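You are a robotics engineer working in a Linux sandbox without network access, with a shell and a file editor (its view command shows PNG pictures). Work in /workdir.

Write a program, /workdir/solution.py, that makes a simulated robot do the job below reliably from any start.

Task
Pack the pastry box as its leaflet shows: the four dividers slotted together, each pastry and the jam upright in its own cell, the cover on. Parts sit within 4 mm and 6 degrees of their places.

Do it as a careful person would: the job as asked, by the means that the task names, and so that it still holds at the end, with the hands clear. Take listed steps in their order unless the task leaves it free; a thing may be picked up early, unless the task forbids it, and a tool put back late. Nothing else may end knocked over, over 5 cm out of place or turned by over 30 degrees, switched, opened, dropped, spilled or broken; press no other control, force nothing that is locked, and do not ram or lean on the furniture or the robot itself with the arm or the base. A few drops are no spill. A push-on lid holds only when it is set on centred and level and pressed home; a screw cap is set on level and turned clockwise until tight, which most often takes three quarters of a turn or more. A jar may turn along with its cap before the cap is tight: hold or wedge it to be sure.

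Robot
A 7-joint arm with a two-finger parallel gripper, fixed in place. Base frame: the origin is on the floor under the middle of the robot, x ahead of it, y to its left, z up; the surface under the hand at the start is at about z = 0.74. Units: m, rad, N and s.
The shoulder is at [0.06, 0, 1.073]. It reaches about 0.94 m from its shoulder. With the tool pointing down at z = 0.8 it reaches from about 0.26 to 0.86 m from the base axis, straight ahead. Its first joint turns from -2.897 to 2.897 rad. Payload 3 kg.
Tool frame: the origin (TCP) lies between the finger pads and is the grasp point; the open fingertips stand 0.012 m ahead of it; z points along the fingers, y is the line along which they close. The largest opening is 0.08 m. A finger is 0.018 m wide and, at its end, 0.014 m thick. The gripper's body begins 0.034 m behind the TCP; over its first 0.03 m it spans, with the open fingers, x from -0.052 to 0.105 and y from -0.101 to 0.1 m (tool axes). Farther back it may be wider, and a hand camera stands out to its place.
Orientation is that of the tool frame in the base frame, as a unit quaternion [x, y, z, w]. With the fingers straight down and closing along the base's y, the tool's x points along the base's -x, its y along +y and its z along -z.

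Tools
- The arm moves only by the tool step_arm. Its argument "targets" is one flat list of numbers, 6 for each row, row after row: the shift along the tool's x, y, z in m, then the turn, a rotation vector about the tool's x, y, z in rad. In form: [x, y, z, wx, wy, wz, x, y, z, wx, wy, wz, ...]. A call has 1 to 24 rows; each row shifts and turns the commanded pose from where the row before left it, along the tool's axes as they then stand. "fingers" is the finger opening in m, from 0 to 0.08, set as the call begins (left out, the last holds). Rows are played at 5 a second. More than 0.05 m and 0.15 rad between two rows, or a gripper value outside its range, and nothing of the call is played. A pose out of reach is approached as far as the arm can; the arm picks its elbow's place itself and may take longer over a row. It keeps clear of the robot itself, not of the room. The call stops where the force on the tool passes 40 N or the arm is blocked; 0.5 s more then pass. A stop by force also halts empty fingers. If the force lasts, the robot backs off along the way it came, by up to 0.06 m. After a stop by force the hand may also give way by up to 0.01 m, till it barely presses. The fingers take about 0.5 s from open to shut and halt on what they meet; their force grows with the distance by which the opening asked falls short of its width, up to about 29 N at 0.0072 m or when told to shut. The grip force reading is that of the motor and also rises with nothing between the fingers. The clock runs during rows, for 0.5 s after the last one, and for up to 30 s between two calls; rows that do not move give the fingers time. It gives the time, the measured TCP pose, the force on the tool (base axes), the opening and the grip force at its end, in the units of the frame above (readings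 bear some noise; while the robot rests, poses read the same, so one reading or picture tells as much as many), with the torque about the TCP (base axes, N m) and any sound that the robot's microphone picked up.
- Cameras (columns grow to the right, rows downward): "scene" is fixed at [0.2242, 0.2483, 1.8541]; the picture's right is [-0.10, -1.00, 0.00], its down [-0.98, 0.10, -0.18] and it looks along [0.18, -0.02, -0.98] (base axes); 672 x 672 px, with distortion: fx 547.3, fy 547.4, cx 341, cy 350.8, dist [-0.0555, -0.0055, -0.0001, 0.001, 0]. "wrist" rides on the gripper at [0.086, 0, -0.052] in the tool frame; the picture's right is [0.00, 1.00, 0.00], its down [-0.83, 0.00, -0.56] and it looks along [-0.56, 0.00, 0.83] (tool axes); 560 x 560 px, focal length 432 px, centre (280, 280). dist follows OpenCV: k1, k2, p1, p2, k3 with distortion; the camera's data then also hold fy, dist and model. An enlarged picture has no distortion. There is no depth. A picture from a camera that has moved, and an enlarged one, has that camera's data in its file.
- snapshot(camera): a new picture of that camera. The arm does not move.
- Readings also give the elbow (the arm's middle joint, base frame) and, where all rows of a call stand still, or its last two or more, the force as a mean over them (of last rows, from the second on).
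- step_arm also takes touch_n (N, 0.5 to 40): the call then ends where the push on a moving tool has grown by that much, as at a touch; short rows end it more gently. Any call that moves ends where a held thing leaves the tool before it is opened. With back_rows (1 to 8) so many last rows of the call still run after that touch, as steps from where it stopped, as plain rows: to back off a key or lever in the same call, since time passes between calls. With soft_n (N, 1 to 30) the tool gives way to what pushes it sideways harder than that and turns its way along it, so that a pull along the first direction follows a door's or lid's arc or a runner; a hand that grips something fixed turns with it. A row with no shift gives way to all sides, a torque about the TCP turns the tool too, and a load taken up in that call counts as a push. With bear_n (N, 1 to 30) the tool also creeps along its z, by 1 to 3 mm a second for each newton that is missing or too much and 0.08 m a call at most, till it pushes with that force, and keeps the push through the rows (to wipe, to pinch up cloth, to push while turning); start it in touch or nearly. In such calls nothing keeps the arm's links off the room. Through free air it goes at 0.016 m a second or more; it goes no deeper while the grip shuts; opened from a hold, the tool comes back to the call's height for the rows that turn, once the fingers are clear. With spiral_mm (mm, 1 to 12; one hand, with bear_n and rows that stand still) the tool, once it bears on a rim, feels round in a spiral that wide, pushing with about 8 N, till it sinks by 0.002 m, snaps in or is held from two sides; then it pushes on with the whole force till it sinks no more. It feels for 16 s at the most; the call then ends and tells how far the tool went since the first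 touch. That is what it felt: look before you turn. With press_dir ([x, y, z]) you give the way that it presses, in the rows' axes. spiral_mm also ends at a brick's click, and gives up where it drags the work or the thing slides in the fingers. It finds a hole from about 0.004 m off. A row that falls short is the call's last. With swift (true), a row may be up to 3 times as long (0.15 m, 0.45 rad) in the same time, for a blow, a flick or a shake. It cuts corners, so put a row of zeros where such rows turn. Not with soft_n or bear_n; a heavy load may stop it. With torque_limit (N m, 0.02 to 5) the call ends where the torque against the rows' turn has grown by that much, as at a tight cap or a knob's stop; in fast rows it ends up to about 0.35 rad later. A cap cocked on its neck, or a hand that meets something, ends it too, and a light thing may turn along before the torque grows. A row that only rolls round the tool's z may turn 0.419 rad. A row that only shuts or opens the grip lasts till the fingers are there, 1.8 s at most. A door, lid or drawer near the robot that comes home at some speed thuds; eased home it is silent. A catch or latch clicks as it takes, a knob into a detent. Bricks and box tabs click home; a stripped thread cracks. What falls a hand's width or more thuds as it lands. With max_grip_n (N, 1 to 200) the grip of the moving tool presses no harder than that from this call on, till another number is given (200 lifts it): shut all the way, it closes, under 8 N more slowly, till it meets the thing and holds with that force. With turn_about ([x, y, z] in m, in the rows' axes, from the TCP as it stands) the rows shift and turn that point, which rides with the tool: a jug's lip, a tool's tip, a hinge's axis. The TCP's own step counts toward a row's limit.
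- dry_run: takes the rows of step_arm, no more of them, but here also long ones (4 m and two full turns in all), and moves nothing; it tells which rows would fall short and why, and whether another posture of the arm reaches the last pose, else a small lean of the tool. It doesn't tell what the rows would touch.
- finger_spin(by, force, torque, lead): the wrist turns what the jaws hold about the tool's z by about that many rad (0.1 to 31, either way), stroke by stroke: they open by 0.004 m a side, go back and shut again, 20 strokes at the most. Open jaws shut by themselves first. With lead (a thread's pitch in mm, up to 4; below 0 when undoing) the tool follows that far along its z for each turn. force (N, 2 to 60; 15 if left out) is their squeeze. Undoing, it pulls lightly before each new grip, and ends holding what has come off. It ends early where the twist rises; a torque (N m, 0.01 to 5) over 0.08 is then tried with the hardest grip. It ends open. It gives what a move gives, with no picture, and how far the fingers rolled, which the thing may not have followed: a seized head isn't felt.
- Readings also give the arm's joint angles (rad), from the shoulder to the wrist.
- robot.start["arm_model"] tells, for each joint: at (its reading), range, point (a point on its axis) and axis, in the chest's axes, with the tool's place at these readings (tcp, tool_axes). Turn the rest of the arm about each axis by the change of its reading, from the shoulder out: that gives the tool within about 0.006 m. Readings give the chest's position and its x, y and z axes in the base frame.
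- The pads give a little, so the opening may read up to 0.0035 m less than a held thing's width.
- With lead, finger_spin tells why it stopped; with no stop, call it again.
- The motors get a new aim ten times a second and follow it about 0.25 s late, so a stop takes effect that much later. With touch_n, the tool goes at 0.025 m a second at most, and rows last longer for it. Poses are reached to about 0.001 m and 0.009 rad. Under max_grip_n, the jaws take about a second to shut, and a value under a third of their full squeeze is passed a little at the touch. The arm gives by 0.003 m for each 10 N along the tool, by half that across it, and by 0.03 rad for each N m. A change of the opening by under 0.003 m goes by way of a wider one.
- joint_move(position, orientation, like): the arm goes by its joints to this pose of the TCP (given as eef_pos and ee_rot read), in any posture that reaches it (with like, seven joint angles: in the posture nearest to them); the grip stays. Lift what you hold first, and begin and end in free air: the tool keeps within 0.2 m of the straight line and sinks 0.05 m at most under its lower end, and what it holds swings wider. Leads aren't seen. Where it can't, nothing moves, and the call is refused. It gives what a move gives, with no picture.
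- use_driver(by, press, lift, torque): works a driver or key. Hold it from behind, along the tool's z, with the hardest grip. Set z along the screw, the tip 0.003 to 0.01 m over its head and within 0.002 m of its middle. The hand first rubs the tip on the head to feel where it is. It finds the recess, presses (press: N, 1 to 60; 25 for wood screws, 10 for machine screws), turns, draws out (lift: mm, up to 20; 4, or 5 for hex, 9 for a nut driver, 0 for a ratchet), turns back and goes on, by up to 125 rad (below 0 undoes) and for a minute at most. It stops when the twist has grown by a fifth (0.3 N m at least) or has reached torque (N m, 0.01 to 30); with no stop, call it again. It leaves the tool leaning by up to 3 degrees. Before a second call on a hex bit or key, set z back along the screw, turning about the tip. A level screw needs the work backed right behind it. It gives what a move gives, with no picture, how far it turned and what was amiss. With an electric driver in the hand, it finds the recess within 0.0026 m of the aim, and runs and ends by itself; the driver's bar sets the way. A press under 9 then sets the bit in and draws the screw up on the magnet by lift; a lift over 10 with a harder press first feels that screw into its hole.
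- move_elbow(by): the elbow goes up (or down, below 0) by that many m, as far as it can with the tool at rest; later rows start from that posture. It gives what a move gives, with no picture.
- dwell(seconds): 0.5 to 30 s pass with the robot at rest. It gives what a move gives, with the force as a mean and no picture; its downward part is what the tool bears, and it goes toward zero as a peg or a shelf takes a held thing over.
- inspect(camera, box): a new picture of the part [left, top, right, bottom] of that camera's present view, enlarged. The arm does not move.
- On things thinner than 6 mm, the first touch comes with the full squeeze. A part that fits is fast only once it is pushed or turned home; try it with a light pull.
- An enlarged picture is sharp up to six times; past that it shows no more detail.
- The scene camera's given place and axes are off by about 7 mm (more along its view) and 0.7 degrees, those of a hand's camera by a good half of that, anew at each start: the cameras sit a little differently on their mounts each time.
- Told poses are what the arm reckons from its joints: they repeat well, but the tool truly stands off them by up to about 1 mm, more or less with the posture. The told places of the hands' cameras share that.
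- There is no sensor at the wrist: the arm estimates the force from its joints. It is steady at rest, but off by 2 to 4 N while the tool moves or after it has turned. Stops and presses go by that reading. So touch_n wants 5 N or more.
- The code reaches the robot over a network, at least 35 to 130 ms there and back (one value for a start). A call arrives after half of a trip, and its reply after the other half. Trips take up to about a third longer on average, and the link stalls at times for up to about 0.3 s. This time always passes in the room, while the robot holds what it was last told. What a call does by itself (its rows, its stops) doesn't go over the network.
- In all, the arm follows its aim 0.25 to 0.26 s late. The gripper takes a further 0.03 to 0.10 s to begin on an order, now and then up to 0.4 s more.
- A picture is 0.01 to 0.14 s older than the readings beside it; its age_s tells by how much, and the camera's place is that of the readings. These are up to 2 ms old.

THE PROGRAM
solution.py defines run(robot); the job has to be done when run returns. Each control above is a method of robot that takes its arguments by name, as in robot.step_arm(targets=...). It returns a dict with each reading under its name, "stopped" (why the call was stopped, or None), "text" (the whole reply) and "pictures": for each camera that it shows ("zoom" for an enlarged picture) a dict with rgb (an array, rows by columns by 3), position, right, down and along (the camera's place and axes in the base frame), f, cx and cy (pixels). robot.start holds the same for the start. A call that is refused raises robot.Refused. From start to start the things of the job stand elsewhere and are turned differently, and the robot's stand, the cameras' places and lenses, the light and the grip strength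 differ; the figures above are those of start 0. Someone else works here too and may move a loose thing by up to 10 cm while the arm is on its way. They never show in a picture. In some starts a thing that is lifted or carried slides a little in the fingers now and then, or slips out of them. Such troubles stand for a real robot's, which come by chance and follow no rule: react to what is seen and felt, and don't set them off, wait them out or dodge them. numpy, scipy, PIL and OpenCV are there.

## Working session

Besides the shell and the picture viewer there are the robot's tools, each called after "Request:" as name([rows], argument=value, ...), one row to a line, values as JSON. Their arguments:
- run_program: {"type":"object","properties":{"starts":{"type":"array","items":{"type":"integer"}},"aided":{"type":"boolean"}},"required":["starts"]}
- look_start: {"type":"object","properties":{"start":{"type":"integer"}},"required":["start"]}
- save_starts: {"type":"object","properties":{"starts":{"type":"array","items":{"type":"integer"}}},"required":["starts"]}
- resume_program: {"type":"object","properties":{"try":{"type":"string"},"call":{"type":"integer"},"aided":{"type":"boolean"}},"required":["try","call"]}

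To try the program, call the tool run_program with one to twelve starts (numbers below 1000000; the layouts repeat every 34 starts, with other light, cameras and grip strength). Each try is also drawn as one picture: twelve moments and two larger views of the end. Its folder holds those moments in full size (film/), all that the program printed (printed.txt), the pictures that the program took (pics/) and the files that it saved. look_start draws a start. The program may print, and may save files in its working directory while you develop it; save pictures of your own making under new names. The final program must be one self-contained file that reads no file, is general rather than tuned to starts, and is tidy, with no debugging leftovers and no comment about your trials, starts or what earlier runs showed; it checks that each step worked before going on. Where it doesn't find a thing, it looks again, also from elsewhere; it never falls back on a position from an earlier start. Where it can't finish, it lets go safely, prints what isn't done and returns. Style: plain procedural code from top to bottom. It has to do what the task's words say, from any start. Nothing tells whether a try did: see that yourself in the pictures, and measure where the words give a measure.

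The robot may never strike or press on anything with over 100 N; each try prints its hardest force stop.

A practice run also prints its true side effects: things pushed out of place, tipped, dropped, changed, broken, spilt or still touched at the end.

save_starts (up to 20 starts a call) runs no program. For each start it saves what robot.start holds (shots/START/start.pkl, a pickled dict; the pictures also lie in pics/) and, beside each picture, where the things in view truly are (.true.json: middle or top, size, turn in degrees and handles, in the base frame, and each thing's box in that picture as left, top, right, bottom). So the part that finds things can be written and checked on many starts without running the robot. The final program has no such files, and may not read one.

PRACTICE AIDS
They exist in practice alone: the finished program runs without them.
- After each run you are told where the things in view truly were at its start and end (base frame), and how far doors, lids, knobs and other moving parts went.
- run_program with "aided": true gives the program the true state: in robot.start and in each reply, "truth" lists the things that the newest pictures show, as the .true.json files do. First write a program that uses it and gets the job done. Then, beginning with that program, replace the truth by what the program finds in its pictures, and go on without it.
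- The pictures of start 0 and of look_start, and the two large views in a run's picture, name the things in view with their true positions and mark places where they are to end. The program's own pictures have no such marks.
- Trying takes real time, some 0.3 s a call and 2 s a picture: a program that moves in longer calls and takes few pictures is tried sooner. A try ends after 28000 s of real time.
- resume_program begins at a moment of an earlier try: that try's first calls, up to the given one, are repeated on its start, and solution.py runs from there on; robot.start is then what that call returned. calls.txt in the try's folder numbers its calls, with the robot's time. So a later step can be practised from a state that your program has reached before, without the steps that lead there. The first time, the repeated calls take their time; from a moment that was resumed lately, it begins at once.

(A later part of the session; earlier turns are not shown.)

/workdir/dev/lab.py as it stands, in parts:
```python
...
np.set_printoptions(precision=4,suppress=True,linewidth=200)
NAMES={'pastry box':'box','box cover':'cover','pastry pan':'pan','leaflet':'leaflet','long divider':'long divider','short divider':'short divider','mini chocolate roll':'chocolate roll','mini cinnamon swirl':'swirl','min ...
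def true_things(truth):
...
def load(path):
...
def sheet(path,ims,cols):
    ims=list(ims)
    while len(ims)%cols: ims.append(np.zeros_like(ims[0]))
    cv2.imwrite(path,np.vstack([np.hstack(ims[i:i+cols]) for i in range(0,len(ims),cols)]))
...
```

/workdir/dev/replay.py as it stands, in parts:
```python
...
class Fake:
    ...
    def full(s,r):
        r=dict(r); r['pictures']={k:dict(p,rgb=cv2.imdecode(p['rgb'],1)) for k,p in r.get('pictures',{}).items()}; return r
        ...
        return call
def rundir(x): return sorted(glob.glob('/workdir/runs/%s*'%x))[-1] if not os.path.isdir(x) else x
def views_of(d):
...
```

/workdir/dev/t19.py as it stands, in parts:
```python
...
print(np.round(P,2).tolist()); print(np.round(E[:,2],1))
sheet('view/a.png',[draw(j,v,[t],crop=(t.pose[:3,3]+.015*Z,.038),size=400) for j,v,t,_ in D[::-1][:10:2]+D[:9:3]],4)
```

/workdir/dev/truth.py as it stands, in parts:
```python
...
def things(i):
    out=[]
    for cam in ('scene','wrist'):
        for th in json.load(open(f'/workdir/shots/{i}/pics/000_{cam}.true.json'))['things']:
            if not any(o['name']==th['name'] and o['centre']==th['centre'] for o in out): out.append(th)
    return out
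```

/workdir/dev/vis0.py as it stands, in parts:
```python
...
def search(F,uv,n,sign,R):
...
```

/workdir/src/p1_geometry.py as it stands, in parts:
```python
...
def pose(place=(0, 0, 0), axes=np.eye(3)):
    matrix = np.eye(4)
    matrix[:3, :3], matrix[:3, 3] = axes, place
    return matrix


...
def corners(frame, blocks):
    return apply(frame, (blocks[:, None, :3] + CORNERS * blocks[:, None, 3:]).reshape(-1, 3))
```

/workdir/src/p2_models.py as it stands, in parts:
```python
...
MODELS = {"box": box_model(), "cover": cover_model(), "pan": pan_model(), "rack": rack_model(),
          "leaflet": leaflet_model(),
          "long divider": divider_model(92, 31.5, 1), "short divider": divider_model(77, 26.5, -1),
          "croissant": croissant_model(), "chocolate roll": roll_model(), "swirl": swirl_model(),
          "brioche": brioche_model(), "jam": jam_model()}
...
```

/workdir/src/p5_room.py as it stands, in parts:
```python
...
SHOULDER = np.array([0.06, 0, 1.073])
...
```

```bash
cd /workdir && sed -i "s#def rundir(x): return #def rundir(x): return '/workdir/runs/'+x if os.path.isdir('/workdir/runs/'+x) else #" dev/replay.py && for s in 1 5 6 9 13; do echo == $s; grep -E "  pick_up |left the tool| lose |TRUE" runs/015_start$s/debug.txt | grep -v divid | grep -v "long \|short" | sed -E 's/ +/ /g; s/m[0-9.]+ s[0-9.]+ err\[[^]]*\]( -?[0-9]+deg)?//' | cut -c1-150; done
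```

```text
== 1
127 244 pick_up crois@[398 142 740]  u0 tip16 across90 lean0 spin0.5 r0.37 cost1.7 gap53 
148 280 pick_up swirl@[675 -2 740]  u0 tip21 across45 lean0 spin-0.8 r0.61 cost0.2 gap57 
170 318 pick_up choco@[579 -51 740]  u0 tip17 across90 lean0 spin1.1 r0.52 cost1.7 gap49 
190 353 pick_up brioc@[528 -15 740]  u0 tip27 across0 lean0 spin-1.5 r0.47 cost0.0 gap34 
210 387 pick_up jam@[663 194 741]  u0 tip22 across0 lean0 spin1.3 r0.63 cost0.0 gap56 
230 420 pick_up brioc@[709 109 741]  u0 tip27 across0 lean0 spin-1.7 r0.66 cost0.0 gap34 
240 436 STOP stopped in row 8: the held thing left the tool; the commanded pose is [0.6313 0.2415 0.8346] [2.0 2.8 0.5] 0.0
240 436 lose brioc@[632 241 795] 
249 454 pick_up brioc@[673 176 741]  u0 tip27 across0 lean0 spin1.3 r0.64 cost0.0 gap34 
269 488 pick_up choco@[285 276 740]  u0 tip20 across0 lean0 spin-1.4 r0.36 cost1.3 gap63 
297 536 pick_up swirl@[828 234 740]  u0 tip21 across105 lean12 spin3.1 r0.80 cost0.9 gap57 
318 572 pick_up crois@[560 194 741]  u0 tip16 across90 lean0 spin-0.4 r0.54 cost2.0 gap48 
340 610 pick_up cover@[159 506 740]  u0 tip55 across90 lean0 spin0.1 r0.52 cost0.0 gap21 
== 5
132 261 pick_up crois@[387 606 740]  u0 tip16 across90 lean0 spin1.8 r0.69 cost1.6 gap53 
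153 304 pick_up swirl@[553 270 741]  u0 tip21 across0 lean0 spin1.1 r0.56 cost0.2 gap57 
180 345 pick_up choco@[477 544 740]  u0 tip20 across0 lean0 spin0.3 r0.68 cost0.9 gap63 
201 380 pick_up brioc@[344 256 740]  u0 tip27 across60 lean0 spin-1.3 r0.38 cost0.0 gap34 
223 415 pick_up jam@[500 232 741]  u0 tip22 across0 lean0 spin1.1 r0.50 cost0.0 gap56 
244 449 pick_up brioc@[762 353 740]  u0 tip27 across75 lean12 spin2.4 r0.78 cost0.3 gap34 
264 485 pick_up choco@[658 181 740]  u0 tip20 across0 lean0 spin-1.2 r0.62 cost0.8 gap63 
274 501 STOP stopped in row 11: the held thing left the tool; the commanded pose is [0.4397 0.3445 0.8264] [2.0 0.0 1.3] 0.0288
275 503 lose choco@[441 343 794] 
285 526 pick_up choco@[549 284 741]  u0 tip20 across0 lean0 spin-1.2 r0.57 cost0.8 gap63 
295 543 STOP stopped in row 9: the held thing left the tool; the commanded pose is [0.3599 0.3693 0.8256] [3.7 -2.6 -0.3] 0.035
296 545 lose choco@[361 368 793]  tilt6
308 572 pick_up choco@[370 350 740]  tilt6 u0 tip20 across0 lean0 spin-1.2 r0.47 cost0.8 gap63 
328 604 pick_up swirl@[709 407 740]  u0 tip21 across0 lean0 spin1.0 r0.77 cost0.3 gap57 
351 642 pick_up crois@[466 130 740]  u0 tip16 across90 lean0 spin1.0 r0.43 cost3.1 gap44 
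361 658 STOP stopped in row 11: the held thing left the tool; the commanded pose is [0.4299 0.3792 0.8228] [-3.2 0.6 0.2] 0.0174
362 659 lose crois@[430 379 794] 
372 684 pick_up crois@[467 252 741]  u0 tip16 across90 lean0 spin0.8 r0.48 cost1.6 gap53 
391 713 pick_up cover@[86 635 740]  u0 tip55 across90 lean0 spin1.1 r0.64 cost0.0 gap21 
== 6
131 260 pick_up crois@[641 292 741]  u0 tip16 across90 lean0 spin2.5 r0.65 cost1.6 gap53 
152 296 pick_up swirl@[700 392 740]  u0 tip21 across75 lean0 spin2.3 r0.75 cost0.2 gap57 
173 334 pick_up choco@[604 176 741]  u0 tip17 across90 lean0 spin2.2 r0.57 cost1.4 gap54 
182 349 STOP stopped in row 3: the held thing left the tool; the commanded pose is [0.6048 0.1757 0.8232] [0.7 -0.7 -2.2] 0.0224
183 351 lose choco@[605 176 794] 
193 376 pick_up choco@[477 243 741]  u0 tip17 across90 lean0 spin1.9 r0.48 cost1.4 gap54 
214 415 pick_up brioc@[548 50 740]  u0 tip27 across0 lean0 spin-1.7 r0.49 cost0.0 gap34 
237 462 pick_up jam@[726 188 740]  u0 tip22 across45 lean0 spin-1.1 r0.69 cost0.0 gap56 
257 496 pick_up brioc@[355 252 740]  u0 tip27 across0 lean0 spin0.9 r0.39 cost0.0 gap34 
276 527 pick_up choco@[597 170 741]  u0 tip20 across0 lean0 spin0.7 r0.56 cost0.9 gap63 
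296 563 pick_up swirl@[555 306 741]  u0 tip21 across30 lean0 spin-1.6 r0.58 cost0.3 gap57 
316 598 pick_up crois@[438 162 740]  u0 tip16 across90 lean0 spin0.9 r0.41 cost3.6 gap44 
336 633 pick_up cover@[122 594 740]  u0 tip55 across90 lean0 spin2.2 r0.60 cost0.0 gap21 
== 9
132 268 pick_up crois@[760 271 740]  u0 tip16 across90 lean0 spin2.9 r0.75 cost1.6 gap53 
133 271 TRUE mini croissant now [0.838, 0.287, 0.756] 2.0 0 nearest old 80 mm
134 271 lose crois@[760 271 740] 
146 299 pick_up crois@[838 287 740]  u0 tip16 across90 lean12 spin2.8 r0.83 cost3.2 gap53 
166 335 pick_up swirl@[617 141 741]  u0 tip21 across30 lean0 spin-1.3 r0.57 cost0.2 gap57 
190 388 pick_up choco@[560 -46 740]  u0 tip17 across90 lean0 spin0.7 r0.50 cost1.4 gap54 
199 403 STOP stopped in row 3: the held thing left the tool; the commanded pose is [0.5617 -0.0470 0.8000] [-0.5 -0.1 -0.8] 0.0235
200 405 lose choco@[562 -47 771] 
210 428 pick_up choco@[541 101 741]  u0 tip17 across90 lean0 spin0.1 r0.49 cost1.4 gap54 
230 463 pick_up brioc@[626 353 740]  u0 tip27 across0 lean0 spin1.0 r0.67 cost0.0 gap34 
251 497 pick_up jam@[623 253 741]  u0 tip22 across0 lean0 spin1.1 r0.62 cost0.3 gap51 
270 529 pick_up brioc@[395 171 740]  u0 tip27 across0 lean0 spin1.1 r0.38 cost0.0 gap34 
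295 568 pick_up choco@[560 -47 740]  u0 tip17 across90 lean0 spin0.6 r0.50 cost1.4 gap54 
316 608 pick_up swirl@[347 228 740]  u0 tip21 across120 lean0 spin-0.1 r0.37 cost0.5 gap57 
339 646 pick_up crois@[702 11 740]  u0 tip16 across90 lean21 spin0.6 r0.64 cost2.5 gap48 PARK[0.639 0.115]
358 676 pick_up crois@[638 115 741]  u0 tip16 across90 lean0 spin0.4 r0.59 cost1.6 gap53 
381 712 pick_up crois@[596 164 741]  u0 tip16 across90 lean0 spin-1.0 r0.56 cost1.6 gap53 
401 748 pick_up cover@[210 470 740]  u0 tip55 across90 lean0 spin-0.7 r0.49 cost0.0 gap21 
== 13
126 247 TRUE pastry box now [0.522, 0.366, 0.752] -32.0 0 nearest old 3 mm
135 262 pick_up crois@[459 204 740]  u0 tip16 across90 lean0 spin2.1 r0.45 cost1.6 gap53 
156 296 pick_up swirl@[323 324 740]  u0 tip21 across120 lean0 spin-0.4 r0.42 cost0.2 gap57 
178 335 pick_up choco@[646 86 742]  u0 tip17 across90 lean0 spin2.0 r0.59 cost1.4 gap54 
197 367 pick_up brioc@[673 155 742]  u0 tip27 across0 lean0 spin1.3 r0.63 cost0.0 gap34 
216 400 pick_up jam@[788 161 742]  u0 tip22 across105 lean0 spin0.0 r0.75 cost0.0 gap56 
237 436 pick_up brioc@[520 75 740]  u0 tip27 across105 lean0 spin0.1 r0.47 cost0.0 gap34 
256 466 pick_up choco@[727 244 742]  u0 tip20 across0 lean0 spin0.6 r0.71 cost0.8 gap63 
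276 503 pick_up swirl@[914 182 740]  u0 tip21 across90 lean34 spin2.9 r0.87 cost2.8 gap57 PARK[0.719 0.168]
297 545 pick_up swirl@[719 169 742]  u0 tip21 across0 lean0 spin-0.3 r0.68 cost0.2 gap57 
319 582 pick_up crois@[866 251 740]  u0 tip16 across90 lean18 spin2.0 r0.84 cost2.4 gap53 PARK[0.719 0.168]
339 618 pick_up crois@[719 169 742]  u0 tip16 across90 lean0 spin-1.0 r0.68 cost1.6 gap53 
363 661 pick_up cover@[236 500 740]  u0 tip55 across90 lean0 spin0.9 r0.53 cost0.0 gap21 
```

```bash
cd /workdir && cat > dev/t22.py <<'E'
import pickle,sys,re
for d in sys.argv[1:]:
    L=pickle.load(open('runs/%s/calls.pkl'%d,'rb')); D=open('runs/%s/debug.txt'%d).read().split('\n')
    picks=[(int(l.split()[0]),l) for l in D if '  pick_up ' in l]
    cur=None
    for i,(n,k,r) in enumerate(L):
        if n!='step_arm': continue
        if k.get('fingers')==0 and k.get('max_grip_n',200)<100:
            l=[l for j,l in picks if j<i][-1]
            cur=[d[-6:],str(i),re.search(r'pick_up (\w+)',l).group(1),re.search(r'tip\S+ across\S+',l).group(0)]; t0=r['t']
        elif 'fingers' in k and cur: print(' '.join(cur)); cur=None
        if cur: cur.append('%.0f:%.1f%s'%(r['t']-t0,r['finger_gap']*1000,'!' if r['stopped'] and 'left' in r['stopped'] else ''))
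E
python dev/t22.py 015_start1 015_start5 015_start6 015_start9 | grep -v "jam\|swirl" | cut -c1-150
```

```text
start1 133 crois tip16 across90 0:35.9 1:35.9 2:35.6 7:35.6 8:35.6 11:35.6
start1 176 choco tip17 across90 0:35.0 1:35.0 2:35.0 8:35.0 8:35.0 10:35.0 12:35.0
start1 196 brioc tip27 across0 0:18.3 1:18.3 2:18.3 6:18.3 7:18.3 10:18.3
start1 236 brioc tip27 across0 0:18.3 1:18.3 2:18.3 4:0.0!
start1 255 brioc tip27 across0 0:18.0 1:18.0 2:18.0 5:18.0 6:18.0 10:18.0
start1 277 choco tip20 across0 0:46.2 1:46.2 2:46.2 7:46.2 9:46.2 10:46.2 13:46.2
start1 327 crois tip16 across90 0:36.3 1:36.3 2:35.6 5:35.6 6:35.6 9:35.6
start5 139 crois tip16 across90 0:36.6 1:36.6 2:36.6 6:36.6 7:36.6 10:36.6
start5 186 choco tip20 across0 0:46.2 1:46.2 2:46.2 7:46.2 8:46.2 11:46.2
start5 207 brioc tip27 across60 0:18.0 1:18.0 2:18.0 4:18.0 6:18.0 7:18.0 10:18.0
start5 250 brioc tip27 across75 0:17.8 1:17.8 2:17.8 7:17.8 8:17.8 11:17.8
start5 270 choco tip20 across0 0:46.0 1:46.0 2:46.0 5:28.8! 6:0.0
start5 291 choco tip20 across0 0:46.2 1:46.2 2:46.2 4:35.0! 6:6.0
start5 314 choco tip20 across0 0:46.8 1:46.8 2:46.6 4:46.6 5:46.6 8:46.6
start5 357 crois tip16 across90 0:36.0 1:36.0 2:36.0 5:17.4! 6:0.0
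start5 378 crois tip16 across90 0:36.4 1:36.4 2:36.2 5:36.2 6:36.2 9:36.2
start6 137 crois tip16 across90 0:35.3 1:35.3 2:35.3 6:35.3 8:35.3 10:35.3 12:35.3
start6 179 choco tip17 across90 0:35.3 1:35.3 2:22.4! 4:0.0
start6 199 choco tip17 across90 0:35.0 1:35.0 2:35.0 6:35.0 7:35.0 10:35.0
start6 220 brioc tip27 across0 0:17.8 1:17.8 2:17.8 8:17.8 12:17.8 15:17.8 16:17.8 20:17.8
start6 263 brioc tip27 across0 0:17.8 1:17.8 2:17.8 6:17.8 7:17.8 10:17.8
start6 282 choco tip20 across0 0:46.2 1:46.2 2:46.2 6:46.2 7:46.2 10:46.2
start6 322 crois tip16 across90 0:36.3 1:36.3 2:36.0 6:36.0 7:36.0 10:36.0
start9 152 crois tip16 across90 0:36.0 1:36.0 2:36.0 8:36.0 9:36.0 10:36.0 13:36.0
start9 196 choco tip17 across90 0:35.0 1:35.0 2:23.5! 4:0.0
start9 216 choco tip17 across90 0:34.7 1:34.7 2:34.3 7:34.3 8:34.3 11:34.3
start9 236 brioc tip27 across0 0:17.7 1:17.7 2:17.7 6:17.7 7:17.7 9:17.7 12:17.7
start9 278 brioc tip27 across0 0:17.7 1:17.7 2:17.7 6:17.7 8:17.7 9:17.7 12:17.7
start9 301 choco tip17 across90 0:34.7 1:34.7 2:34.7 8:34.7 9:34.7 11:34.7 14:34.7
start9 345 crois tip16 across90 0:35.4 1:35.4 2:35.0 4:35.0 5:35.0 9:35.0
start9 364 crois tip16 across90 0:36.4 1:36.4 3:35.4 7:35.4 10:35.4 12:35.4 13:35.4 16:35.4
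start9 388 crois tip16 across90 0:35.4 1:35.4 2:35.4 5:35.4 6:35.4 9:35.4
```

```bash
cd /workdir && cat dev/t7.py; cat dev/truth.py; grep -n "croissant" dev/e[2-5].py | cut -c1-220 | head -20
```

```text
exec(open('dev/lab.py').read()); exec(open('dev/truth.py').read())
def desc(p):
    g=p.grip; st=posture(p.thing.pose@g.pose)
    return '%s r%.2f c%.1f u%d tip%d lean%d gap%d drop%.1f'%(p.thing.kind[:5],np.hypot(p.thing.pose[0,3]-.06,p.thing.pose[1,3]),p.cost,g.touch[0]/MM,g.touch[2]/MM-5,np.degrees(np.linalg.norm(st[4:])),p.take.gap/MM,p.lay.drop/MM)
for i in map(int,sys.argv[1:]):
    T=true_things([t for t in things(i) if not(t['name']=='leaflet' and t['centre'][0]<0.3 and t['centre'][1]>.9)])
    job=SimpleNamespace(things=T,table=.74); box=[t for t in T if t.kind=='box'][0]; done=[]; out=[]; t0=time.time()
    for kind,goal in places_in_box():
        C=[t for t in T if t.kind==kind and not any(t is d for d in done)]
        if not C: continue
        p=best_plan(job,C,box.pose@goal)
        if p is None:
            g=[(g.cost+k.cost,g,k,t) for t in C for g in grips_of(kind) for k in [taking(job,t,g)] if k]
            if g:
                c,g,k,t=min(g,key=lambda a:a[0]); out.append('PARK '+desc(SimpleNamespace(thing=t,grip=g,take=k,cost=c,lay=SimpleNamespace(drop=0))))
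            else: t=C[0]; out.append('NONE %s r%.3f'%(kind,np.hypot(t.pose[0,3]-.06,t.pose[1,3])))
            t.pose=box.pose@goal
        else:
            t=p.thing; 
            if p.cost>2.6: out.append(desc(p))
            t.pose=p.lay.end
        done.append(t)
    print(i,'%.0fs'%(time.time()-t0),' | '.join(out),flush=True)
import json, pickle, numpy as np
def things(i):
    out=[]
    for cam in ('scene','wrist'):
        for th in json.load(open(f'/workdir/shots/{i}/pics/000_{cam}.true.json'))['things']:
            if not any(o['name']==th['name'] and o['centre']==th['centre'] for o in out): out.append(th)
    return out
dev/e3.py:46:    for name,i,j in (('croissant',-1,1),('swirl',0,1),('chocolate',1,1),('brioche',-1,0),('jam',0,0),('brioche',1,0),('chocolate',-1,-1),('swirl',0,-1),('croissant',1,-1)):
dev/e3.py:48:        yaw=near(np.radians(t['yaw']),0.8) if name in('croissant','chocolate') else 0.5
dev/e4.py:38:    for name,i,j in (('croissant',-1,1),('swirl',0,1),('chocolate',1,1),('brioche',-1,0),('jam',0,0),('brioche',1,0),('chocolate',-1,-1),('swirl',0,-1),('croissant',1,-1)):
dev/e4.py:40:        yaw=near(np.radians(t['yaw']),0.8) if name in('croissant','chocolate') else 0.5
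dev/e5.py:14:                         ('croissant',[.574,.173],[(0,6),(0,10),(0,13),(0,16),(0,18),(0,20),(90,3),(90,8)]),
```

```bash
cd /workdir && cat dev/e5.py | cut -c1-200; grep -i crois runs/008_start2/printed.txt | cut -c1-200; sed -i 's/job=SimpleNamespace(things=T,table=.74)/job=SimpleNamespace(things=T,table=.74,held=None)/' dev/t7.py; (python dev/t7.py 3 4 7 8 11 12 14 15 17 18 19 20 > /tmp/a.txt &  python dev/t7.py 21 22 23 24 25 26 27 28 29 30 31 32 33 > /tmp/b.txt; wait); cat /tmp/a.txt /tmp/b.txt | cut -c1-260
```

```text
def wrap(a,per=2*np.pi): return (a+per/2)%per-per/2
def run(robot):
    import io,contextlib
    x=X(robot)
    T=robot.start['truth']
    def near(y,ref): return ref+wrap(y-ref,np.pi)
    def cur(t):
        c=[u for u in x.r['truth'] if u['name']==t['name']]
        return min(c,key=lambda u:np.linalg.norm(np.array(u['centre'])-t['centre']))
    def pick(name,p): return min([t for t in T if name in t['name']],key=lambda u:np.linalg.norm(np.array(u['centre'][:2])-p))
    x.go([0.3,0.35,0.98],down(0.8))
    for name,p,tests in (('chocolate',[.241,.383],[(0,8),(0,12),(0,15),(0,18),(0,20),(90,12),(90,16),(90,19),(90,22)]),
                         ('swirl',[.757,.115],[(0,12),(0,17),(0,20),(0,22),(0,24),(45,22),(90,22)]),
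                         ('croissant',[.574,.173],[(0,6),(0,10),(0,13),(0,16),(0,18),(0,20),(90,3),(90,8)]),
                         ('brioche',[.585,.468],[(0,5),(0,9),(0,12),(0,14),(0,16),(0,31),(0,28),(0,25)])):
        t=pick(name,np.array(p))
        for d,h in tests:
          with contextlib.redirect_stdout(io.StringIO()):
            c=np.array(t['centre']); yaw=near(np.radians(t['yaw']+d),0.6)
            if name=='brioche': yaw=0.8+1.57
            x.go([x.p[0],x.p[1],0.84],fingers=0.068)
            x.go([c[0],c[1],0.84],down(yaw),settle=2)
            x.sync() if np.linalg.norm(x.meas()[0]-x.p)>0.0012 else None
            x.snap('above')
            x.go([c[0],c[1],t['foot_top_z'][0]+h/1000+0.012],step=0.03,settle=2)
            z0=x.r['eef_pos'][2]
            x.grip(0.0,2,max_grip_n=6); st=x.r['stopped']
            if st: x.sync()
            g=x.r['finger_gap'],x.r['finger_force']; z1=x.r['eef_pos'][2]; a=cur(t)
            x.go(x.p+[0,0,0.012],step=0.012); b=cur(t); g2=x.r['finger_gap']
            x.snap(f'held {name} {d} {h}')
            x.go(x.p-[0,0,0.0115],step=0.012)
            x.go(x.p,fingers=0.068,settle=2)
          print(name,d,h,'tip %.1f rise %.1f'%((z0-.012-t['foot_top_z'][0])*1000,(z1-z0)*1000),'gap',g,g2,'shift',np.round((np.array(a['centre'])-c)*1000),'lift',np.round((np.array(b['centre'])-c)*100
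          t=cur(t)
    x.save()
croissant 0 6 tip 5.7 rise -0.4 gap (0.037, 8.1) 0.037 shift [ 0. -1.  0.] lift [ 0.  0. 12.] dyaw 2.0 tilt 0 
croissant 0 10 tip 10.2 rise 0.0 gap (0.0373, 7.3) 0.0373 shift [0. 1. 0.] lift [ 0.  0. 12.] dyaw 0.0 tilt 0 
croissant 0 13 tip 13.0 rise 0.0 gap (0.0373, 6.7) 0.0373 shift [0. 0. 0.] lift [ 0.  1. 12.] dyaw 0.0 tilt 0 
croissant 0 16 tip 16.3 rise 0.0 gap (0.0363, 7.3) 0.0363 shift [0. 0. 0.] lift [ 0.  0. 12.] dyaw 1.0 tilt 0 
croissant 0 18 tip 17.9 rise 0.0 gap (0.035, 7.3) 0.035 shift [0. 0. 0.] lift [ 0.  0. 12.] dyaw 1.0 tilt 0 
croissant 0 20 tip 19.6 rise 0.4 gap (0.034, 5.4) 0.0244 shift [0. 0. 0.] lift [0. 0. 0.] dyaw 2.0 tilt 0 
croissant 90 3 tip 2.6 rise 0.0 gap (0.0545, 7.7) 0.0545 shift [0. 0. 0.] lift [ 0.  1. 12.] dyaw 0.0 tilt 0 
croissant 90 8 tip 7.4 rise 0.9 gap (0.0541, 3.7) 0.0429 shift [-1. -1.  0.] lift [-1. -1.  0.] dyaw 1.0 tilt 0 
3 7s crois r0.81 c3.2 u0 tip16 lean11 gap53 drop9.6
4 11s PARK crois r0.59 c2.5 u0 tip16 lean13 gap53 drop0.0
7 11s PARK crois r0.50 c4.0 u0 tip16 lean24 gap48 drop0.0 | PARK choco r0.41 c1.5 u0 tip20 lean13 gap63 drop0.0 | NONE croissant r0.745
8 6s PARK crois r0.83 c1.4 u0 tip16 lean34 gap53 drop0.0
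11 10s short r0.84 c3.1 u42 tip-1 lean13 gap14 drop0.0 | short r0.87 c4.0 u42 tip-1 lean34 gap14 drop0.0 | PARK crois r0.48 c2.5 u0 tip16 lean21 gap48 drop0.0 | PARK crois r0.71 c3.3 u0 tip16 lean21 gap53 drop0.0
12 11s long  r0.63 c2.9 u-32 tip-1 lean13 gap14 drop0.0 | crois r0.81 c2.9 u0 tip16 lean12 gap53 drop9.6
14 9s PARK choco r0.58 c0.4 u0 tip20 lean0 gap57 drop0.0 | PARK choco r0.48 c1.2 u0 tip20 lean14 gap63 drop0.0 | crois r0.33 c3.0 u0 tip16 lean12 gap53 drop9.6
15 4s PARK crois r0.78 c4.0 u0 tip16 lean24 gap48 drop0.0
17 7s short r0.85 c4.0 u0 tip-1 lean21 gap14 drop0.0 | NONE croissant r0.876
18 9s PARK crois r0.45 c1.5 u0 tip16 lean13 gap53 drop0.0
19 12s PARK choco r0.83 c1.4 u0 tip17 lean23 gap54 drop0.0
20 6s 
21 14s 
22 13s short r0.84 c2.9 u42 tip-1 lean13 gap14 drop0.0 | choco r0.86 c3.0 u0 tip20 lean24 gap63 drop7.0
23 22s NONE long divider r0.658 | PARK choco r0.86 c1.3 u0 tip17 lean41 gap54 drop0.0
24 6s 
25 7s 
26 7s short r0.84 c2.9 u42 tip-1 lean13 gap14 drop0.0 | crois r0.82 c3.2 u0 tip16 lean12 gap53 drop9.6 | PARK crois r0.54 c0.0 u0 tip16 lean0 gap53 drop0.0
27 13s PARK choco r0.71 c0.8 u0 tip20 lean7 gap63 drop0.0 | PARK choco r0.43 c2.1 u0 tip20 lean13 gap63 drop0.0 | PARK crois r0.85 c1.0 u0 tip16 lean34 gap53 drop0.0
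28 11s 
29 5s 
30 9s jam r0.87 c2.7 u0 tip32 lean32 gap56 drop0.0
31 4s 
32 6s PARK choco r0.86 c1.4 u0 tip17 lean34 gap54 drop0.0 | PARK crois r0.83 c1.9 u0 tip16 lean24 gap53 drop0.0
33 6s 
```

```bash
cd /workdir && cat > dev/t23.py <<'E'
exec(open('dev/lab.py').read()); exec(open('dev/truth.py').read())
ims=[]
for i in map(int,sys.argv[1:]):
    T=true_things([t for t in things(i) if not(t['name']=='leaflet' and t['centre'][0]<0.3 and t['centre'][1]>.9)])
    im=np.full((520,520,3),255,np.uint8); c=np.mean([t.pose[:2,3] for t in T if t.kind in('box','pan')],0)
    px=lambda p:np.int32(np.c_[260-(p[:,1]-c[1])*560,260-(p[:,0]-c[0])*560])
    for r in (.4,.6,.8,.86): cv2.circle(im,tuple(px(SHOULDER[None])[0].tolist()),int(r*560),(220,220,220),1)
    for t in T:
        for b in corners(t.pose,MODELS[t.kind].blocks).reshape(-1,8,3):
            cv2.polylines(im,[cv2.convexHull(px(b))],True,{'croissant':(0,0,255),'chocolate roll':(0,80,120),'jam':(200,0,200),'swirl':(0,160,200),'brioche':(0,120,255)}.get(t.kind,(90,90,90)),1)
    cv2.putText(im,str(i),(5,20),0,.7,(0,0,0),2); ims.append(im)
sheet('view/a.png',ims,3)
E
python dev/t23.py 7 17 23 15 11 4
```

```text
(no output)
```

View /workdir/view/a.png

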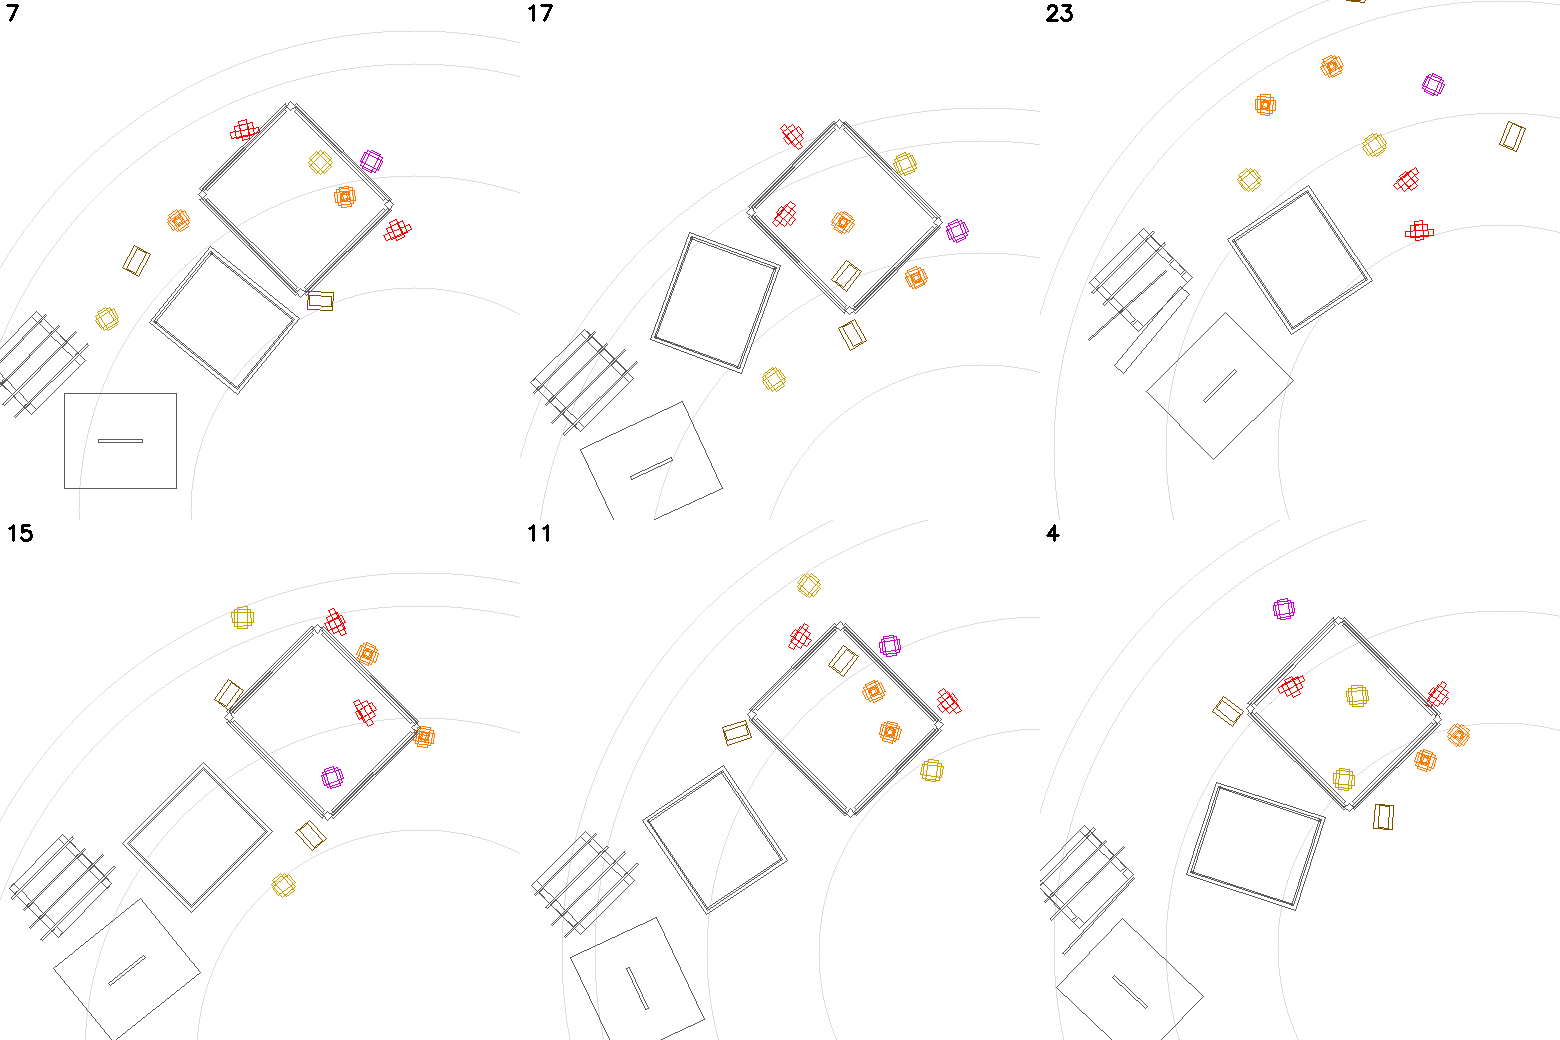

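```bash
cd /workdir && grep -H " hold " runs/01[2-5]*/debug.txt | sed -E 's/runs.//; s/.debug.txt//; s/ +/ /g; s/@\[[^]]*\]//' | grep -E "err\[[^]]*[2-9]|CHANGED|tilt|[3-9]deg" | cut -c1-120; echo; grep -h " hold " runs/015*/debug.txt | sed -E 's/ +/ /g; s/@\[[^]]*\]//' | grep -E "long|short|cover" | awk '{print $4,$5,$6,$7}' | sort | head -40 | paste - - - - ; echo; grep -h "check_laid crois" runs/01[2-5]*/debug.txt | sed -E 's/ +/ /g; s/@\[[^]]*\]//' | cut -d' ' -f5- ; grep -B12 -A3 "TRUE pastry box" runs/015_start13/debug.txt | sed -E 's/ +/ /g' | cut -c1-150
```

```text
012_start2:134 269 hold crois m0.68 s0.89 err[-2 2 -0] -6deg gap 37.0 
012_start2:155 314 hold swirl m0.82 s0.79 err[1 2 2] gap 39.9 CHANGED 4.5 11.8
012_start2:157 316 hold swirl m0.72 s0.79 err[2 1 1] tilt12 gap 39.9 
012_start2:176 346 hold swirl m0.80 s0.81 err[2 1 -0] gap 39.9 
012_start2:251 502 hold brioc m0.71 s0.73 err[-0 -0 0] tilt1 gap 18.2 
012_start2:278 549 hold jam m0.80 s0.70 err[0 -0 -0] tilt2 gap 38.3 CHANGED 1.0 2.0
012_start2:283 555 hold jam m0.70 s0.72 err[1 -1 0] tilt3 gap 38.6 
012_start2:289 567 hold jam m0.71 s0.71 err[1 1 -0] tilt4 gap 38.6 CHANGED 1.4 0.4
012_start2:313 600 hold jam m0.69 s0.71 err[1 -0 0] tilt3 gap 38.6 CHANGED 1.3 2.2
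012_start2:318 606 hold jam m0.64 s0.67 err[1 -0 -0] tilt4 gap 38.6 
012_start2:323 613 hold jam m0.55 s0.71 err[1 -1 -1] tilt4 gap 38.6 
012_start2:359 672 hold jam m0.68 s0.61 err[1 -0 0] tilt4 gap 38.6 CHANGED 2.5 4.6
012_start2:361 674 hold jam m0.71 s0.62 err[1 0 -0] tilt5 gap 38.6 
012_start2:366 680 hold jam m0.69 s0.63 err[2 0 0] tilt4 gap 38.6 
012_start2:371 686 hold jam m0.60 s0.63 err[1 0 -0] tilt4 gap 38.6 
012_start2:396 726 hold jam m0.80 s0.71 err[-0 -1 -0] tilt1 gap 38.6 
012_start2:401 732 hold jam m0.72 s0.71 err[0 -1 -1] tilt2 gap 38.6 
012_start2:406 738 hold jam m0.59 s0.72 err[0 -1 -0] tilt3 gap 38.6 CHANGED 1.9 1.5
012_start2:425 767 hold jam m0.86 s0.75 err[-0 -0 -0] gap 38.3 CHANGED 4.6 2.1
012_start2:427 769 hold jam m0.86 s0.75 err[0 -0 0] tilt2 gap 38.3 
012_start2:432 775 hold jam m0.85 s0.74 err[0 -0 -1] tilt2 gap 38.3 
012_start2:437 780 hold jam m0.71 s0.74 err[-0 -0 -1] tilt4 gap 38.3 
012_start2:442 787 hold jam m0.89 s0.72 err[0 -0 0] tilt2 gap 38.3 CHANGED 4.3 0.9
012_start2:444 788 hold jam m0.89 s0.72 err[0 -1 0] tilt2 gap 38.3 
012_start2:463 816 hold jam m0.81 s0.75 err[-0 -0 -0] tilt1 gap 38.6 CHANGED 5.2 1.7
012_start2:465 818 hold jam m0.87 s0.75 err[-0 -0 -0] tilt2 gap 38.6 
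012_start2:470 824 hold jam m0.79 s0.74 err[0 -0 -1] tilt3 gap 38.3 
012_start2:475 830 hold jam m0.65 s0.74 err[-1 -2 -1] tilt7 gap 38.6 CHANGED 1.7 3.2
012_start2:477 832 hold jam m0.64 s0.73 err[-0 -2 -1] tilt5 gap 38.6 
012_start2:482 838 hold jam m0.49 s0.73 err[-1 -2 -1] tilt6 gap 38.6 
012_start2:506 872 hold jam m0.80 s0.71 err[-0 -0 -0] tilt2 gap 38.6 
012_start2:511 877 hold jam m0.73 s0.71 err[0 -0 -1] tilt2 gap 38.6 
012_start2:516 884 hold jam m0.72 s0.71 err[-0 -1 -1] tilt4 gap 38.6 
012_start2:540 918 hold jam m0.74 s0.65 err[0 -1 0] tilt3 gap 38.6 CHANGED 2.3 5.0
012_start2:542 920 hold jam m0.76 s0.68 err[1 -0 0] tilt3 gap 38.6 
012_start2:547 926 hold jam m0.73 s0.60 err[1 -0 -0] tilt3 gap 38.3 
012_start2:552 933 hold jam m0.70 s0.57 err[1 -1 0] tilt3 gap 38.6 CHANGED 2.0 3.0
012_start2:554 937 hold jam m0.70 s0.59 err[-0 0 -0] tilt3 gap 38.6 
012_start2:578 973 hold jam m0.85 s0.72 err[1 0 0] tilt2 gap 38.3 
012_start2:583 979 hold jam m0.73 s0.71 err[1 1 -1] tilt5 gap 38.6 
012_start2:588 986 hold jam m0.62 s0.71 err[1 1 -1] tilt8 gap 38.6 
012_start5:137 266 hold crois m0.67 s0.82 err[-165 -196 52] 88deg gap 36.6 CHANGED 2.2 5.3
012_start5:139 268 hold crois m0.70 s0.82 err[-165 -197 54] 88deg gap 36.4 
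012_start5:158 301 hold swirl m0.81 s0.80 err[-1 1 -2] tilt5 gap 39.8 CHANGED 3.1 6.9
012_start5:160 302 hold swirl m0.81 s0.81 err[-1 1 -2] tilt2 gap 39.8 
012_start6:147 291 hold crois m0.63 s0.85 err[3 2 -3] 8deg tilt1 gap 36.3 CHANGED 3.5 7.6
012_start6:149 293 hold crois m0.64 s0.85 err[2 2 -2] 8deg tilt7 gap 36.3 
012_start6:169 330 hold swirl m0.89 s0.83 err[0 0 -1] gap 40.3 CHANGED 0.8 4.4
012_start6:171 332 hold swirl m0.88 s0.82 err[-0 0 -1] tilt4 gap 40.3 
012_start6:191 368 hold choco m0.79 s0.89 err[-0 -0 0] -0deg tilt1 gap 35.0 
012_start6:212 409 hold brioc m0.72 s0.70 err[0 -0 -0] tilt1 gap 18.2 
012_start6:252 479 hold brioc m0.77 s0.72 err[1 1 -0] tilt1 gap 17.8 
012_start6:257 483 hold brioc m0.71 s0.71 err[0 0 0] tilt1 gap 17.8 
012_start6:262 487 hold brioc m0.73 s0.71 err[0 0 0] tilt1 gap 17.8 
012_start6:267 494 hold brioc m0.74 s0.72 err[0 -0 -0] tilt1 gap 17.8 
012_start6:320 566 hold brioc m0.82 s0.72 err[1 0 1] tilt1 gap 17.8 
012_start6:325 570 hold brioc m0.72 s0.71 err[0 -0 1] tilt1 gap 17.8 
012_start6:330 574 hold brioc m0.75 s0.71 err[1 -0 0] tilt1 gap 17.8 
012_start6:335 581 hold brioc m0.73 s0.71 err[1 -0 1] tilt1 gap 17.8 
012_start6:388 652 hold brioc m0.80 s0.71 err[0 -1 1] tilt1 gap 17.8 
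012_start6:393 656 hold brioc m0.70 s0.71 err[0 0 1] tilt1 gap 17.8 
012_start6:398 660 hold brioc m0.73 s0.71 err[1 -0 0] tilt1 gap 17.8 
012_start6:422 696 hold brioc m0.80 s0.71 err[1 -0 -0] tilt1 gap 17.8 
012_start6:427 700 hold brioc m0.70 s0.71 err[1 -0 0] tilt1 gap 17.8 
012_start6:432 703 hold brioc m0.73 s0.71 err[0 -0 0] tilt1 gap 17.8 
012_start6:437 710 hold brioc m0.72 s0.71 err[1 -1 -0] tilt1 gap 17.8 
012_start6:456 739 hold brioc m0.82 s0.72 err[0 -0 1] tilt1 gap 17.8 
012_start6:461 744 hold brioc m0.73 s0.71 err[1 -0 1] tilt1 gap 17.8 
012_start6:466 748 hold brioc m0.74 s0.71 err[0 -0 0] tilt1 gap 17.8 
012_start6:471 755 hold brioc m0.74 s0.71 err[0 0 0] tilt1 gap 17.8 
012_start6:490 783 hold brioc m0.77 s0.71 err[1 -0 -0] tilt1 gap 17.8 
012_start6:495 787 hold brioc m0.73 s0.71 err[1 -0 0] tilt1 gap 17.8 
012_start6:500 791 hold brioc m0.74 s0.71 err[1 0 0] tilt1 gap 17.8 
012_start6:505 798 hold brioc m0.72 s0.72 err[0 0 -0] tilt1 gap 17.8 
012_start6:539 840 hold brioc m0.75 s0.71 err[0 0 1] tilt1 gap 17.8 
012_start6:558 869 hold brioc m0.80 s0.71 err[-0 0 1] tilt1 gap 17.8 
012_start6:563 873 hold brioc m0.73 s0.71 err[1 -1 0] tilt1 gap 17.8 
012_start6:568 877 hold brioc m0.78 s0.71 err[1 -1 1] tilt1 gap 17.8 CHANGED 1.3 4.5
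012_start6:570 878 hold brioc m0.75 s0.71 err[1 -1 1] tilt1 gap 17.8 
012_start6:575 885 hold brioc m0.72 s0.72 err[1 -1 2] tilt4 gap 17.8 
012_start9:134 266 hold crois m0.65 s0.81 err[-0 1 0] -8deg tilt3 gap 35.7 
012_start9:175 342 hold choco m0.74 s0.89 err[0 1 0] -1deg tilt1 gap 34.7 
012_start9:195 376 hold brioc m0.75 s0.71 err[-1 -1 1] gap 17.3 CHANGED 1.2 5.3
012_start9:197 377 hold brioc m0.74 s0.70 err[-0 -1 1] tilt5 gap 17.3 
015_start1: 51 122 hold long  m0.77 s0.40 err[0 1 2] 0deg gap 2.2 
015_start1:138 262 hold crois m0.74 s0.84 err[-1 1 0] -0deg tilt1 gap 35.6 
015_start1:159 300 hold swirl m0.76 s0.85 err[-1 1 -0] gap 40.3 CHANGED 1.2 4.9
015_start1:161 301 hold swirl m0.78 s0.85 err[-2 0 -1] tilt5 gap 40.3 
015_start1:182 339 hold choco m0.80 s0.89 err[-1 1 0] 0deg tilt1 gap 35.0 
015_start1:221 404 hold jam m0.85 s0.71 err[-1 1 -1] gap 38.7 CHANGED 0.5 2.1
015_start1:332 597 hold crois m0.75 s0.84 err[-2 1 1] -2deg tilt3 gap 35.6 
015_start1:350 627 hold cover m0.00 s0.18 err[2 0 -1] -0deg tilt1 gap 4.8 
015_start13:148 282 hold crois m0.80 s0.82 err[40 241 56] 2deg gap 35.7 
015_start13:167 316 hold swirl m0.86 s0.83 err[1 -0 -1] gap 40.3 CHANGED 2.2 1.3
015_start13:189 354 hold choco m0.70 s0.88 err[1 -0 1] 1deg tilt1 gap 34.5 
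015_start13:227 420 hold jam m0.86 s0.70 err[0 0 -0] gap 38.3 CHANGED 0.9 2.0
015_start13:248 454 hold brioc m0.72 s0.72 err[0 -0 1] tilt1 gap 18.0 
015_start13:308 564 hold swirl m0.78 s0.80 err[-0 -1 0] gap 40.3 CHANGED 2.3 8.2
015_start13:310 566 hold swirl m0.81 s0.80 err[-0 -2 0] tilt8 gap 40.3 
015_start5:120 240 hold short m0.65 s0.48 err[-2 0 -0] -0deg gap 2.2 
015_start5:144 287 hold crois m0.80 s0.85 err[-2 -1 0] 2deg gap 36.6 
015_start5:166 325 hold swirl m0.85 s0.81 err[-2 -0 -2] tilt4 gap 40.0 CHANGED 4.0 5.5
015_start5:170 329 hold swirl m0.84 s0.84 err[-3 0 -3] tilt3 gap 40.0 CHANGED 1.6 4.0
015_start5:172 331 hold swirl m0.84 s0.85 err[-3 1 -2] tilt1 gap 40.0 
015_start5:191 364 hold choco m0.85 s0.74 err[-2 -1 -0] -1deg gap 46.2 
015_start5:319 586 hold choco m0.85 s0.74 err[0 -1 -1] 0deg tilt6 gap 46.6 CHANGED 2.1 0.5
015_start6:144 281 hold crois m0.77 s0.85 err[-127 333 55] -44deg gap 35.3 
015_start6:163 317 hold swirl m0.86 s0.80 err[1 -0 -2] gap 39.9 CHANGED 2.8 3.3
015_start6:165 318 hold swirl m0.85 s0.79 err[1 0 -2] tilt3 gap 39.9 
015_start6:204 394 hold choco m0.83 s0.89 err[-0 1 1] 2deg tilt1 gap 35.0 
015_start6:228 443 hold brioc m0.69 s0.71 err[0 -0 1] tilt1 gap 17.8 
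015_start6:327 616 hold crois m0.74 s0.87 err[0 0 0] -1deg tilt1 gap 36.0 
015_start9:158 319 hold crois m0.76 s0.81 err[-1 -0 -0] 3deg gap 36.0 
015_start9:181 370 hold swirl m0.78 s0.82 err[0 2 0] gap 39.8 
015_start9:221 447 hold choco m0.74 s0.89 err[-0 1 1] 2deg tilt1 gap 34.3 
015_start9:241 481 hold brioc m0.71 s0.72 err[-0 -0 1] gap 17.7 CHANGED 0.6 5.4
015_start9:243 482 hold brioc m0.72 s0.70 err[-1 -1 1] tilt5 gap 17.7 
015_start9:262 516 hold jam m0.83 s0.63 err[-0 -1 0] gap 38.8 CHANGED 0.4 2.0
015_start9:327 628 hold swirl m0.81 s0.83 err[-0 -1 1] gap 40.5 CHANGED 2.7 8.4
015_start9:329 630 hold swirl m0.74 s0.83 err[-0 -1 1] tilt8 gap 40.5 
015_start9:350 664 hold crois m0.72 s0.82 err[1 -0 0] 3deg tilt1 gap 35.0 
015_start9:369 695 hold crois m0.67 s0.83 err[3 -2 4] 0deg tilt4 gap 35.4 CHANGED 5.3 0.3
015_start9:371 698 hold crois m0.74 s0.81 err[1 0 1] 0deg tilt4 gap 35.4 CHANGED 3.8 6.2
015_start9:373 700 hold crois m0.73 s0.81 err[1 -0 1] -1deg tilt7 gap 35.4 

cover m0.00 s0.14 err[-0	cover m0.00 s0.15 err[0	cover m0.00 s0.18 err[2	cover m0.00 s0.20 err[0
cover m0.90 s0.21 err[-1	long m0.44 s0.35 err[0	long m0.51 s0.40 err[0	long m0.53 s0.38 err[1
long m0.63 s0.36 err[0	long m0.70 s0.40 err[-1	long m0.74 s0.40 err[-1	long m0.76 s0.38 err[0
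long m0.77 s0.40 err[0	long m0.79 s0.40 err[-0	long m0.79 s0.40 err[0	short m0.05 s0.42 err[-1
short m0.06 s0.38 err[-1	short m0.65 s0.48 err[-2	short m0.66 s0.40 err[1	short m0.70 s0.40 err[1
short m0.75 s0.40 err[-1	short m0.79 s0.41 err[-0	short m0.81 s0.36 err[-1	short m0.81 s0.43 err[-1
short m0.82 s0.36 err[-0			

crois m0.80 s0.93 err[1 1 0] 1deg misfit 1.10 
crois m0.72 s0.89 err[-1 1 -0] 1deg misfit 0.64 
crois m0.77 s0.88 err[0 0 0] 2deg misfit 1.01 
crois m0.78 s0.91 err[1 0 -0] -5deg misfit 0.97 
crois m0.84 s0.94 err[-1 1 -0] -1deg misfit 0.34 off [1.0 0.9 0.0] 0.1 
crois m0.83 s0.98 err[0 1 -0] -0deg misfit 0.42 off [1.0 1.4 0.0] 1.3 
crois m0.76 s0.94 err[-0 1 0] -1deg misfit 0.62 off [-1.0 0.0 0.0] -3.7 
crois m0.72 s1.00 err[0 -0 1] 1deg misfit 52.27 off [208.9 -7.6 -1.7] 166.3 
crois m0.76 s0.94 err[0 1 0] -1deg misfit 0.36 off [-1.3 -0.1 0.0] -2.2 
crois m0.76 s0.94 err[-1 -2 -0] 0deg misfit 0.47 off [-1.9 0.1 0.0] -1.6 
crois m0.82 s0.94 err[-1 1 -0] -0deg misfit 0.14 off [0.6 -0.0 0.0] -0.4 
crois m0.77 s0.94 err[-1 1 0] 1deg misfit 0.16 off [0.2 -0.1 0.0] -0.9 
crois m0.81 s0.96 err[1 0 0] 0deg misfit 0.20 off [0.8 0.1 0.0] 1.2 
crois m0.74 s0.98 err[-0 1 0] 1deg misfit 0.48 off [1.0 0.1 0.0] -2.9 
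crois m0.77 s1.00 err[1 0 0] 0deg misfit 63.86 off [255.1 12.2 -1.7] -103.7 
crois m0.77 s1.00 err[0 -0 0] 2deg misfit 47.68 off [189.7 19.9 -1.7] 2.8 
crois m0.84 s0.96 err[0 -0 0] 0deg misfit 0.27 off [1.0 0.4 0.0] 0.0 
111 221 refit check_laid True short@[494 382 753] m0.88 s0.82 err[0 -1 0] 0deg moved 0.1 0.1
111 221 refit check_laid True box@[521 365 740] m0.83 s0.65 err[0 0 1] 0deg moved 1.3 0.1
111 221 = check_laid short@[494 382 753] m0.88 s0.82 err[0 -1 0] 0deg misfit 0.21 off [-0.8 0.3 0.0] 0.1 (5s)
111 221 fill 3 short divider ---------- real 241s
114 226 pick_up short@[407 619 752] m0.79 s0.85 err[0 -0 0] -0deg u0 tip-5 across90 lean0 spin1.3 r0.71 cost0.0 gap14 
116 229 refit approach True short@[408 618 752] m0.85 s0.92 err[1 -1 0] -0deg moved 1.3 0.0
116 229 refit approach True short@[408 618 752] m0.80 s0.92 err[1 -1 0] -0deg moved 0.1 0.0
116 229 refit approach True cover@[235 499 740] m0.71 s0.35 err[-1 0 0] 0deg moved 0.0 0.0
122 239 = pick_up True gap 2.3 (9s)
124 243 hold short@[548 349 805] m0.81 s0.36 err[-1 -1 0] 0deg gap 2.3 
124 243 refit hover_over True box@[521 365 740] m0.97 s0.27 err[0 0 1] 0deg moved 0.2 0.1
126 247 STOP stopped in row 4: the force on the tool changed by as much as was aske [0.5479 0.3490 0.7605] [0.1 0.2 3.0] 0.0023
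126 247 TRUE pastry box now [0.522, 0.366, 0.752] -32.0 0 nearest old 3 mm
127 248 = lower True drop 0.0 off [0.1 0.8 0.3] F [0.0 0.1 2.7] (6s)
132 256 refit check_laid True short@[549 351 753] m0.82 s0.68 err[1 1 0] -0deg moved 2.6 0.1
132 256 refit check_laid True box@[522 366 740] m0.77 s0.62 err[0 0 1] -0deg moved 1.8 0.4
```

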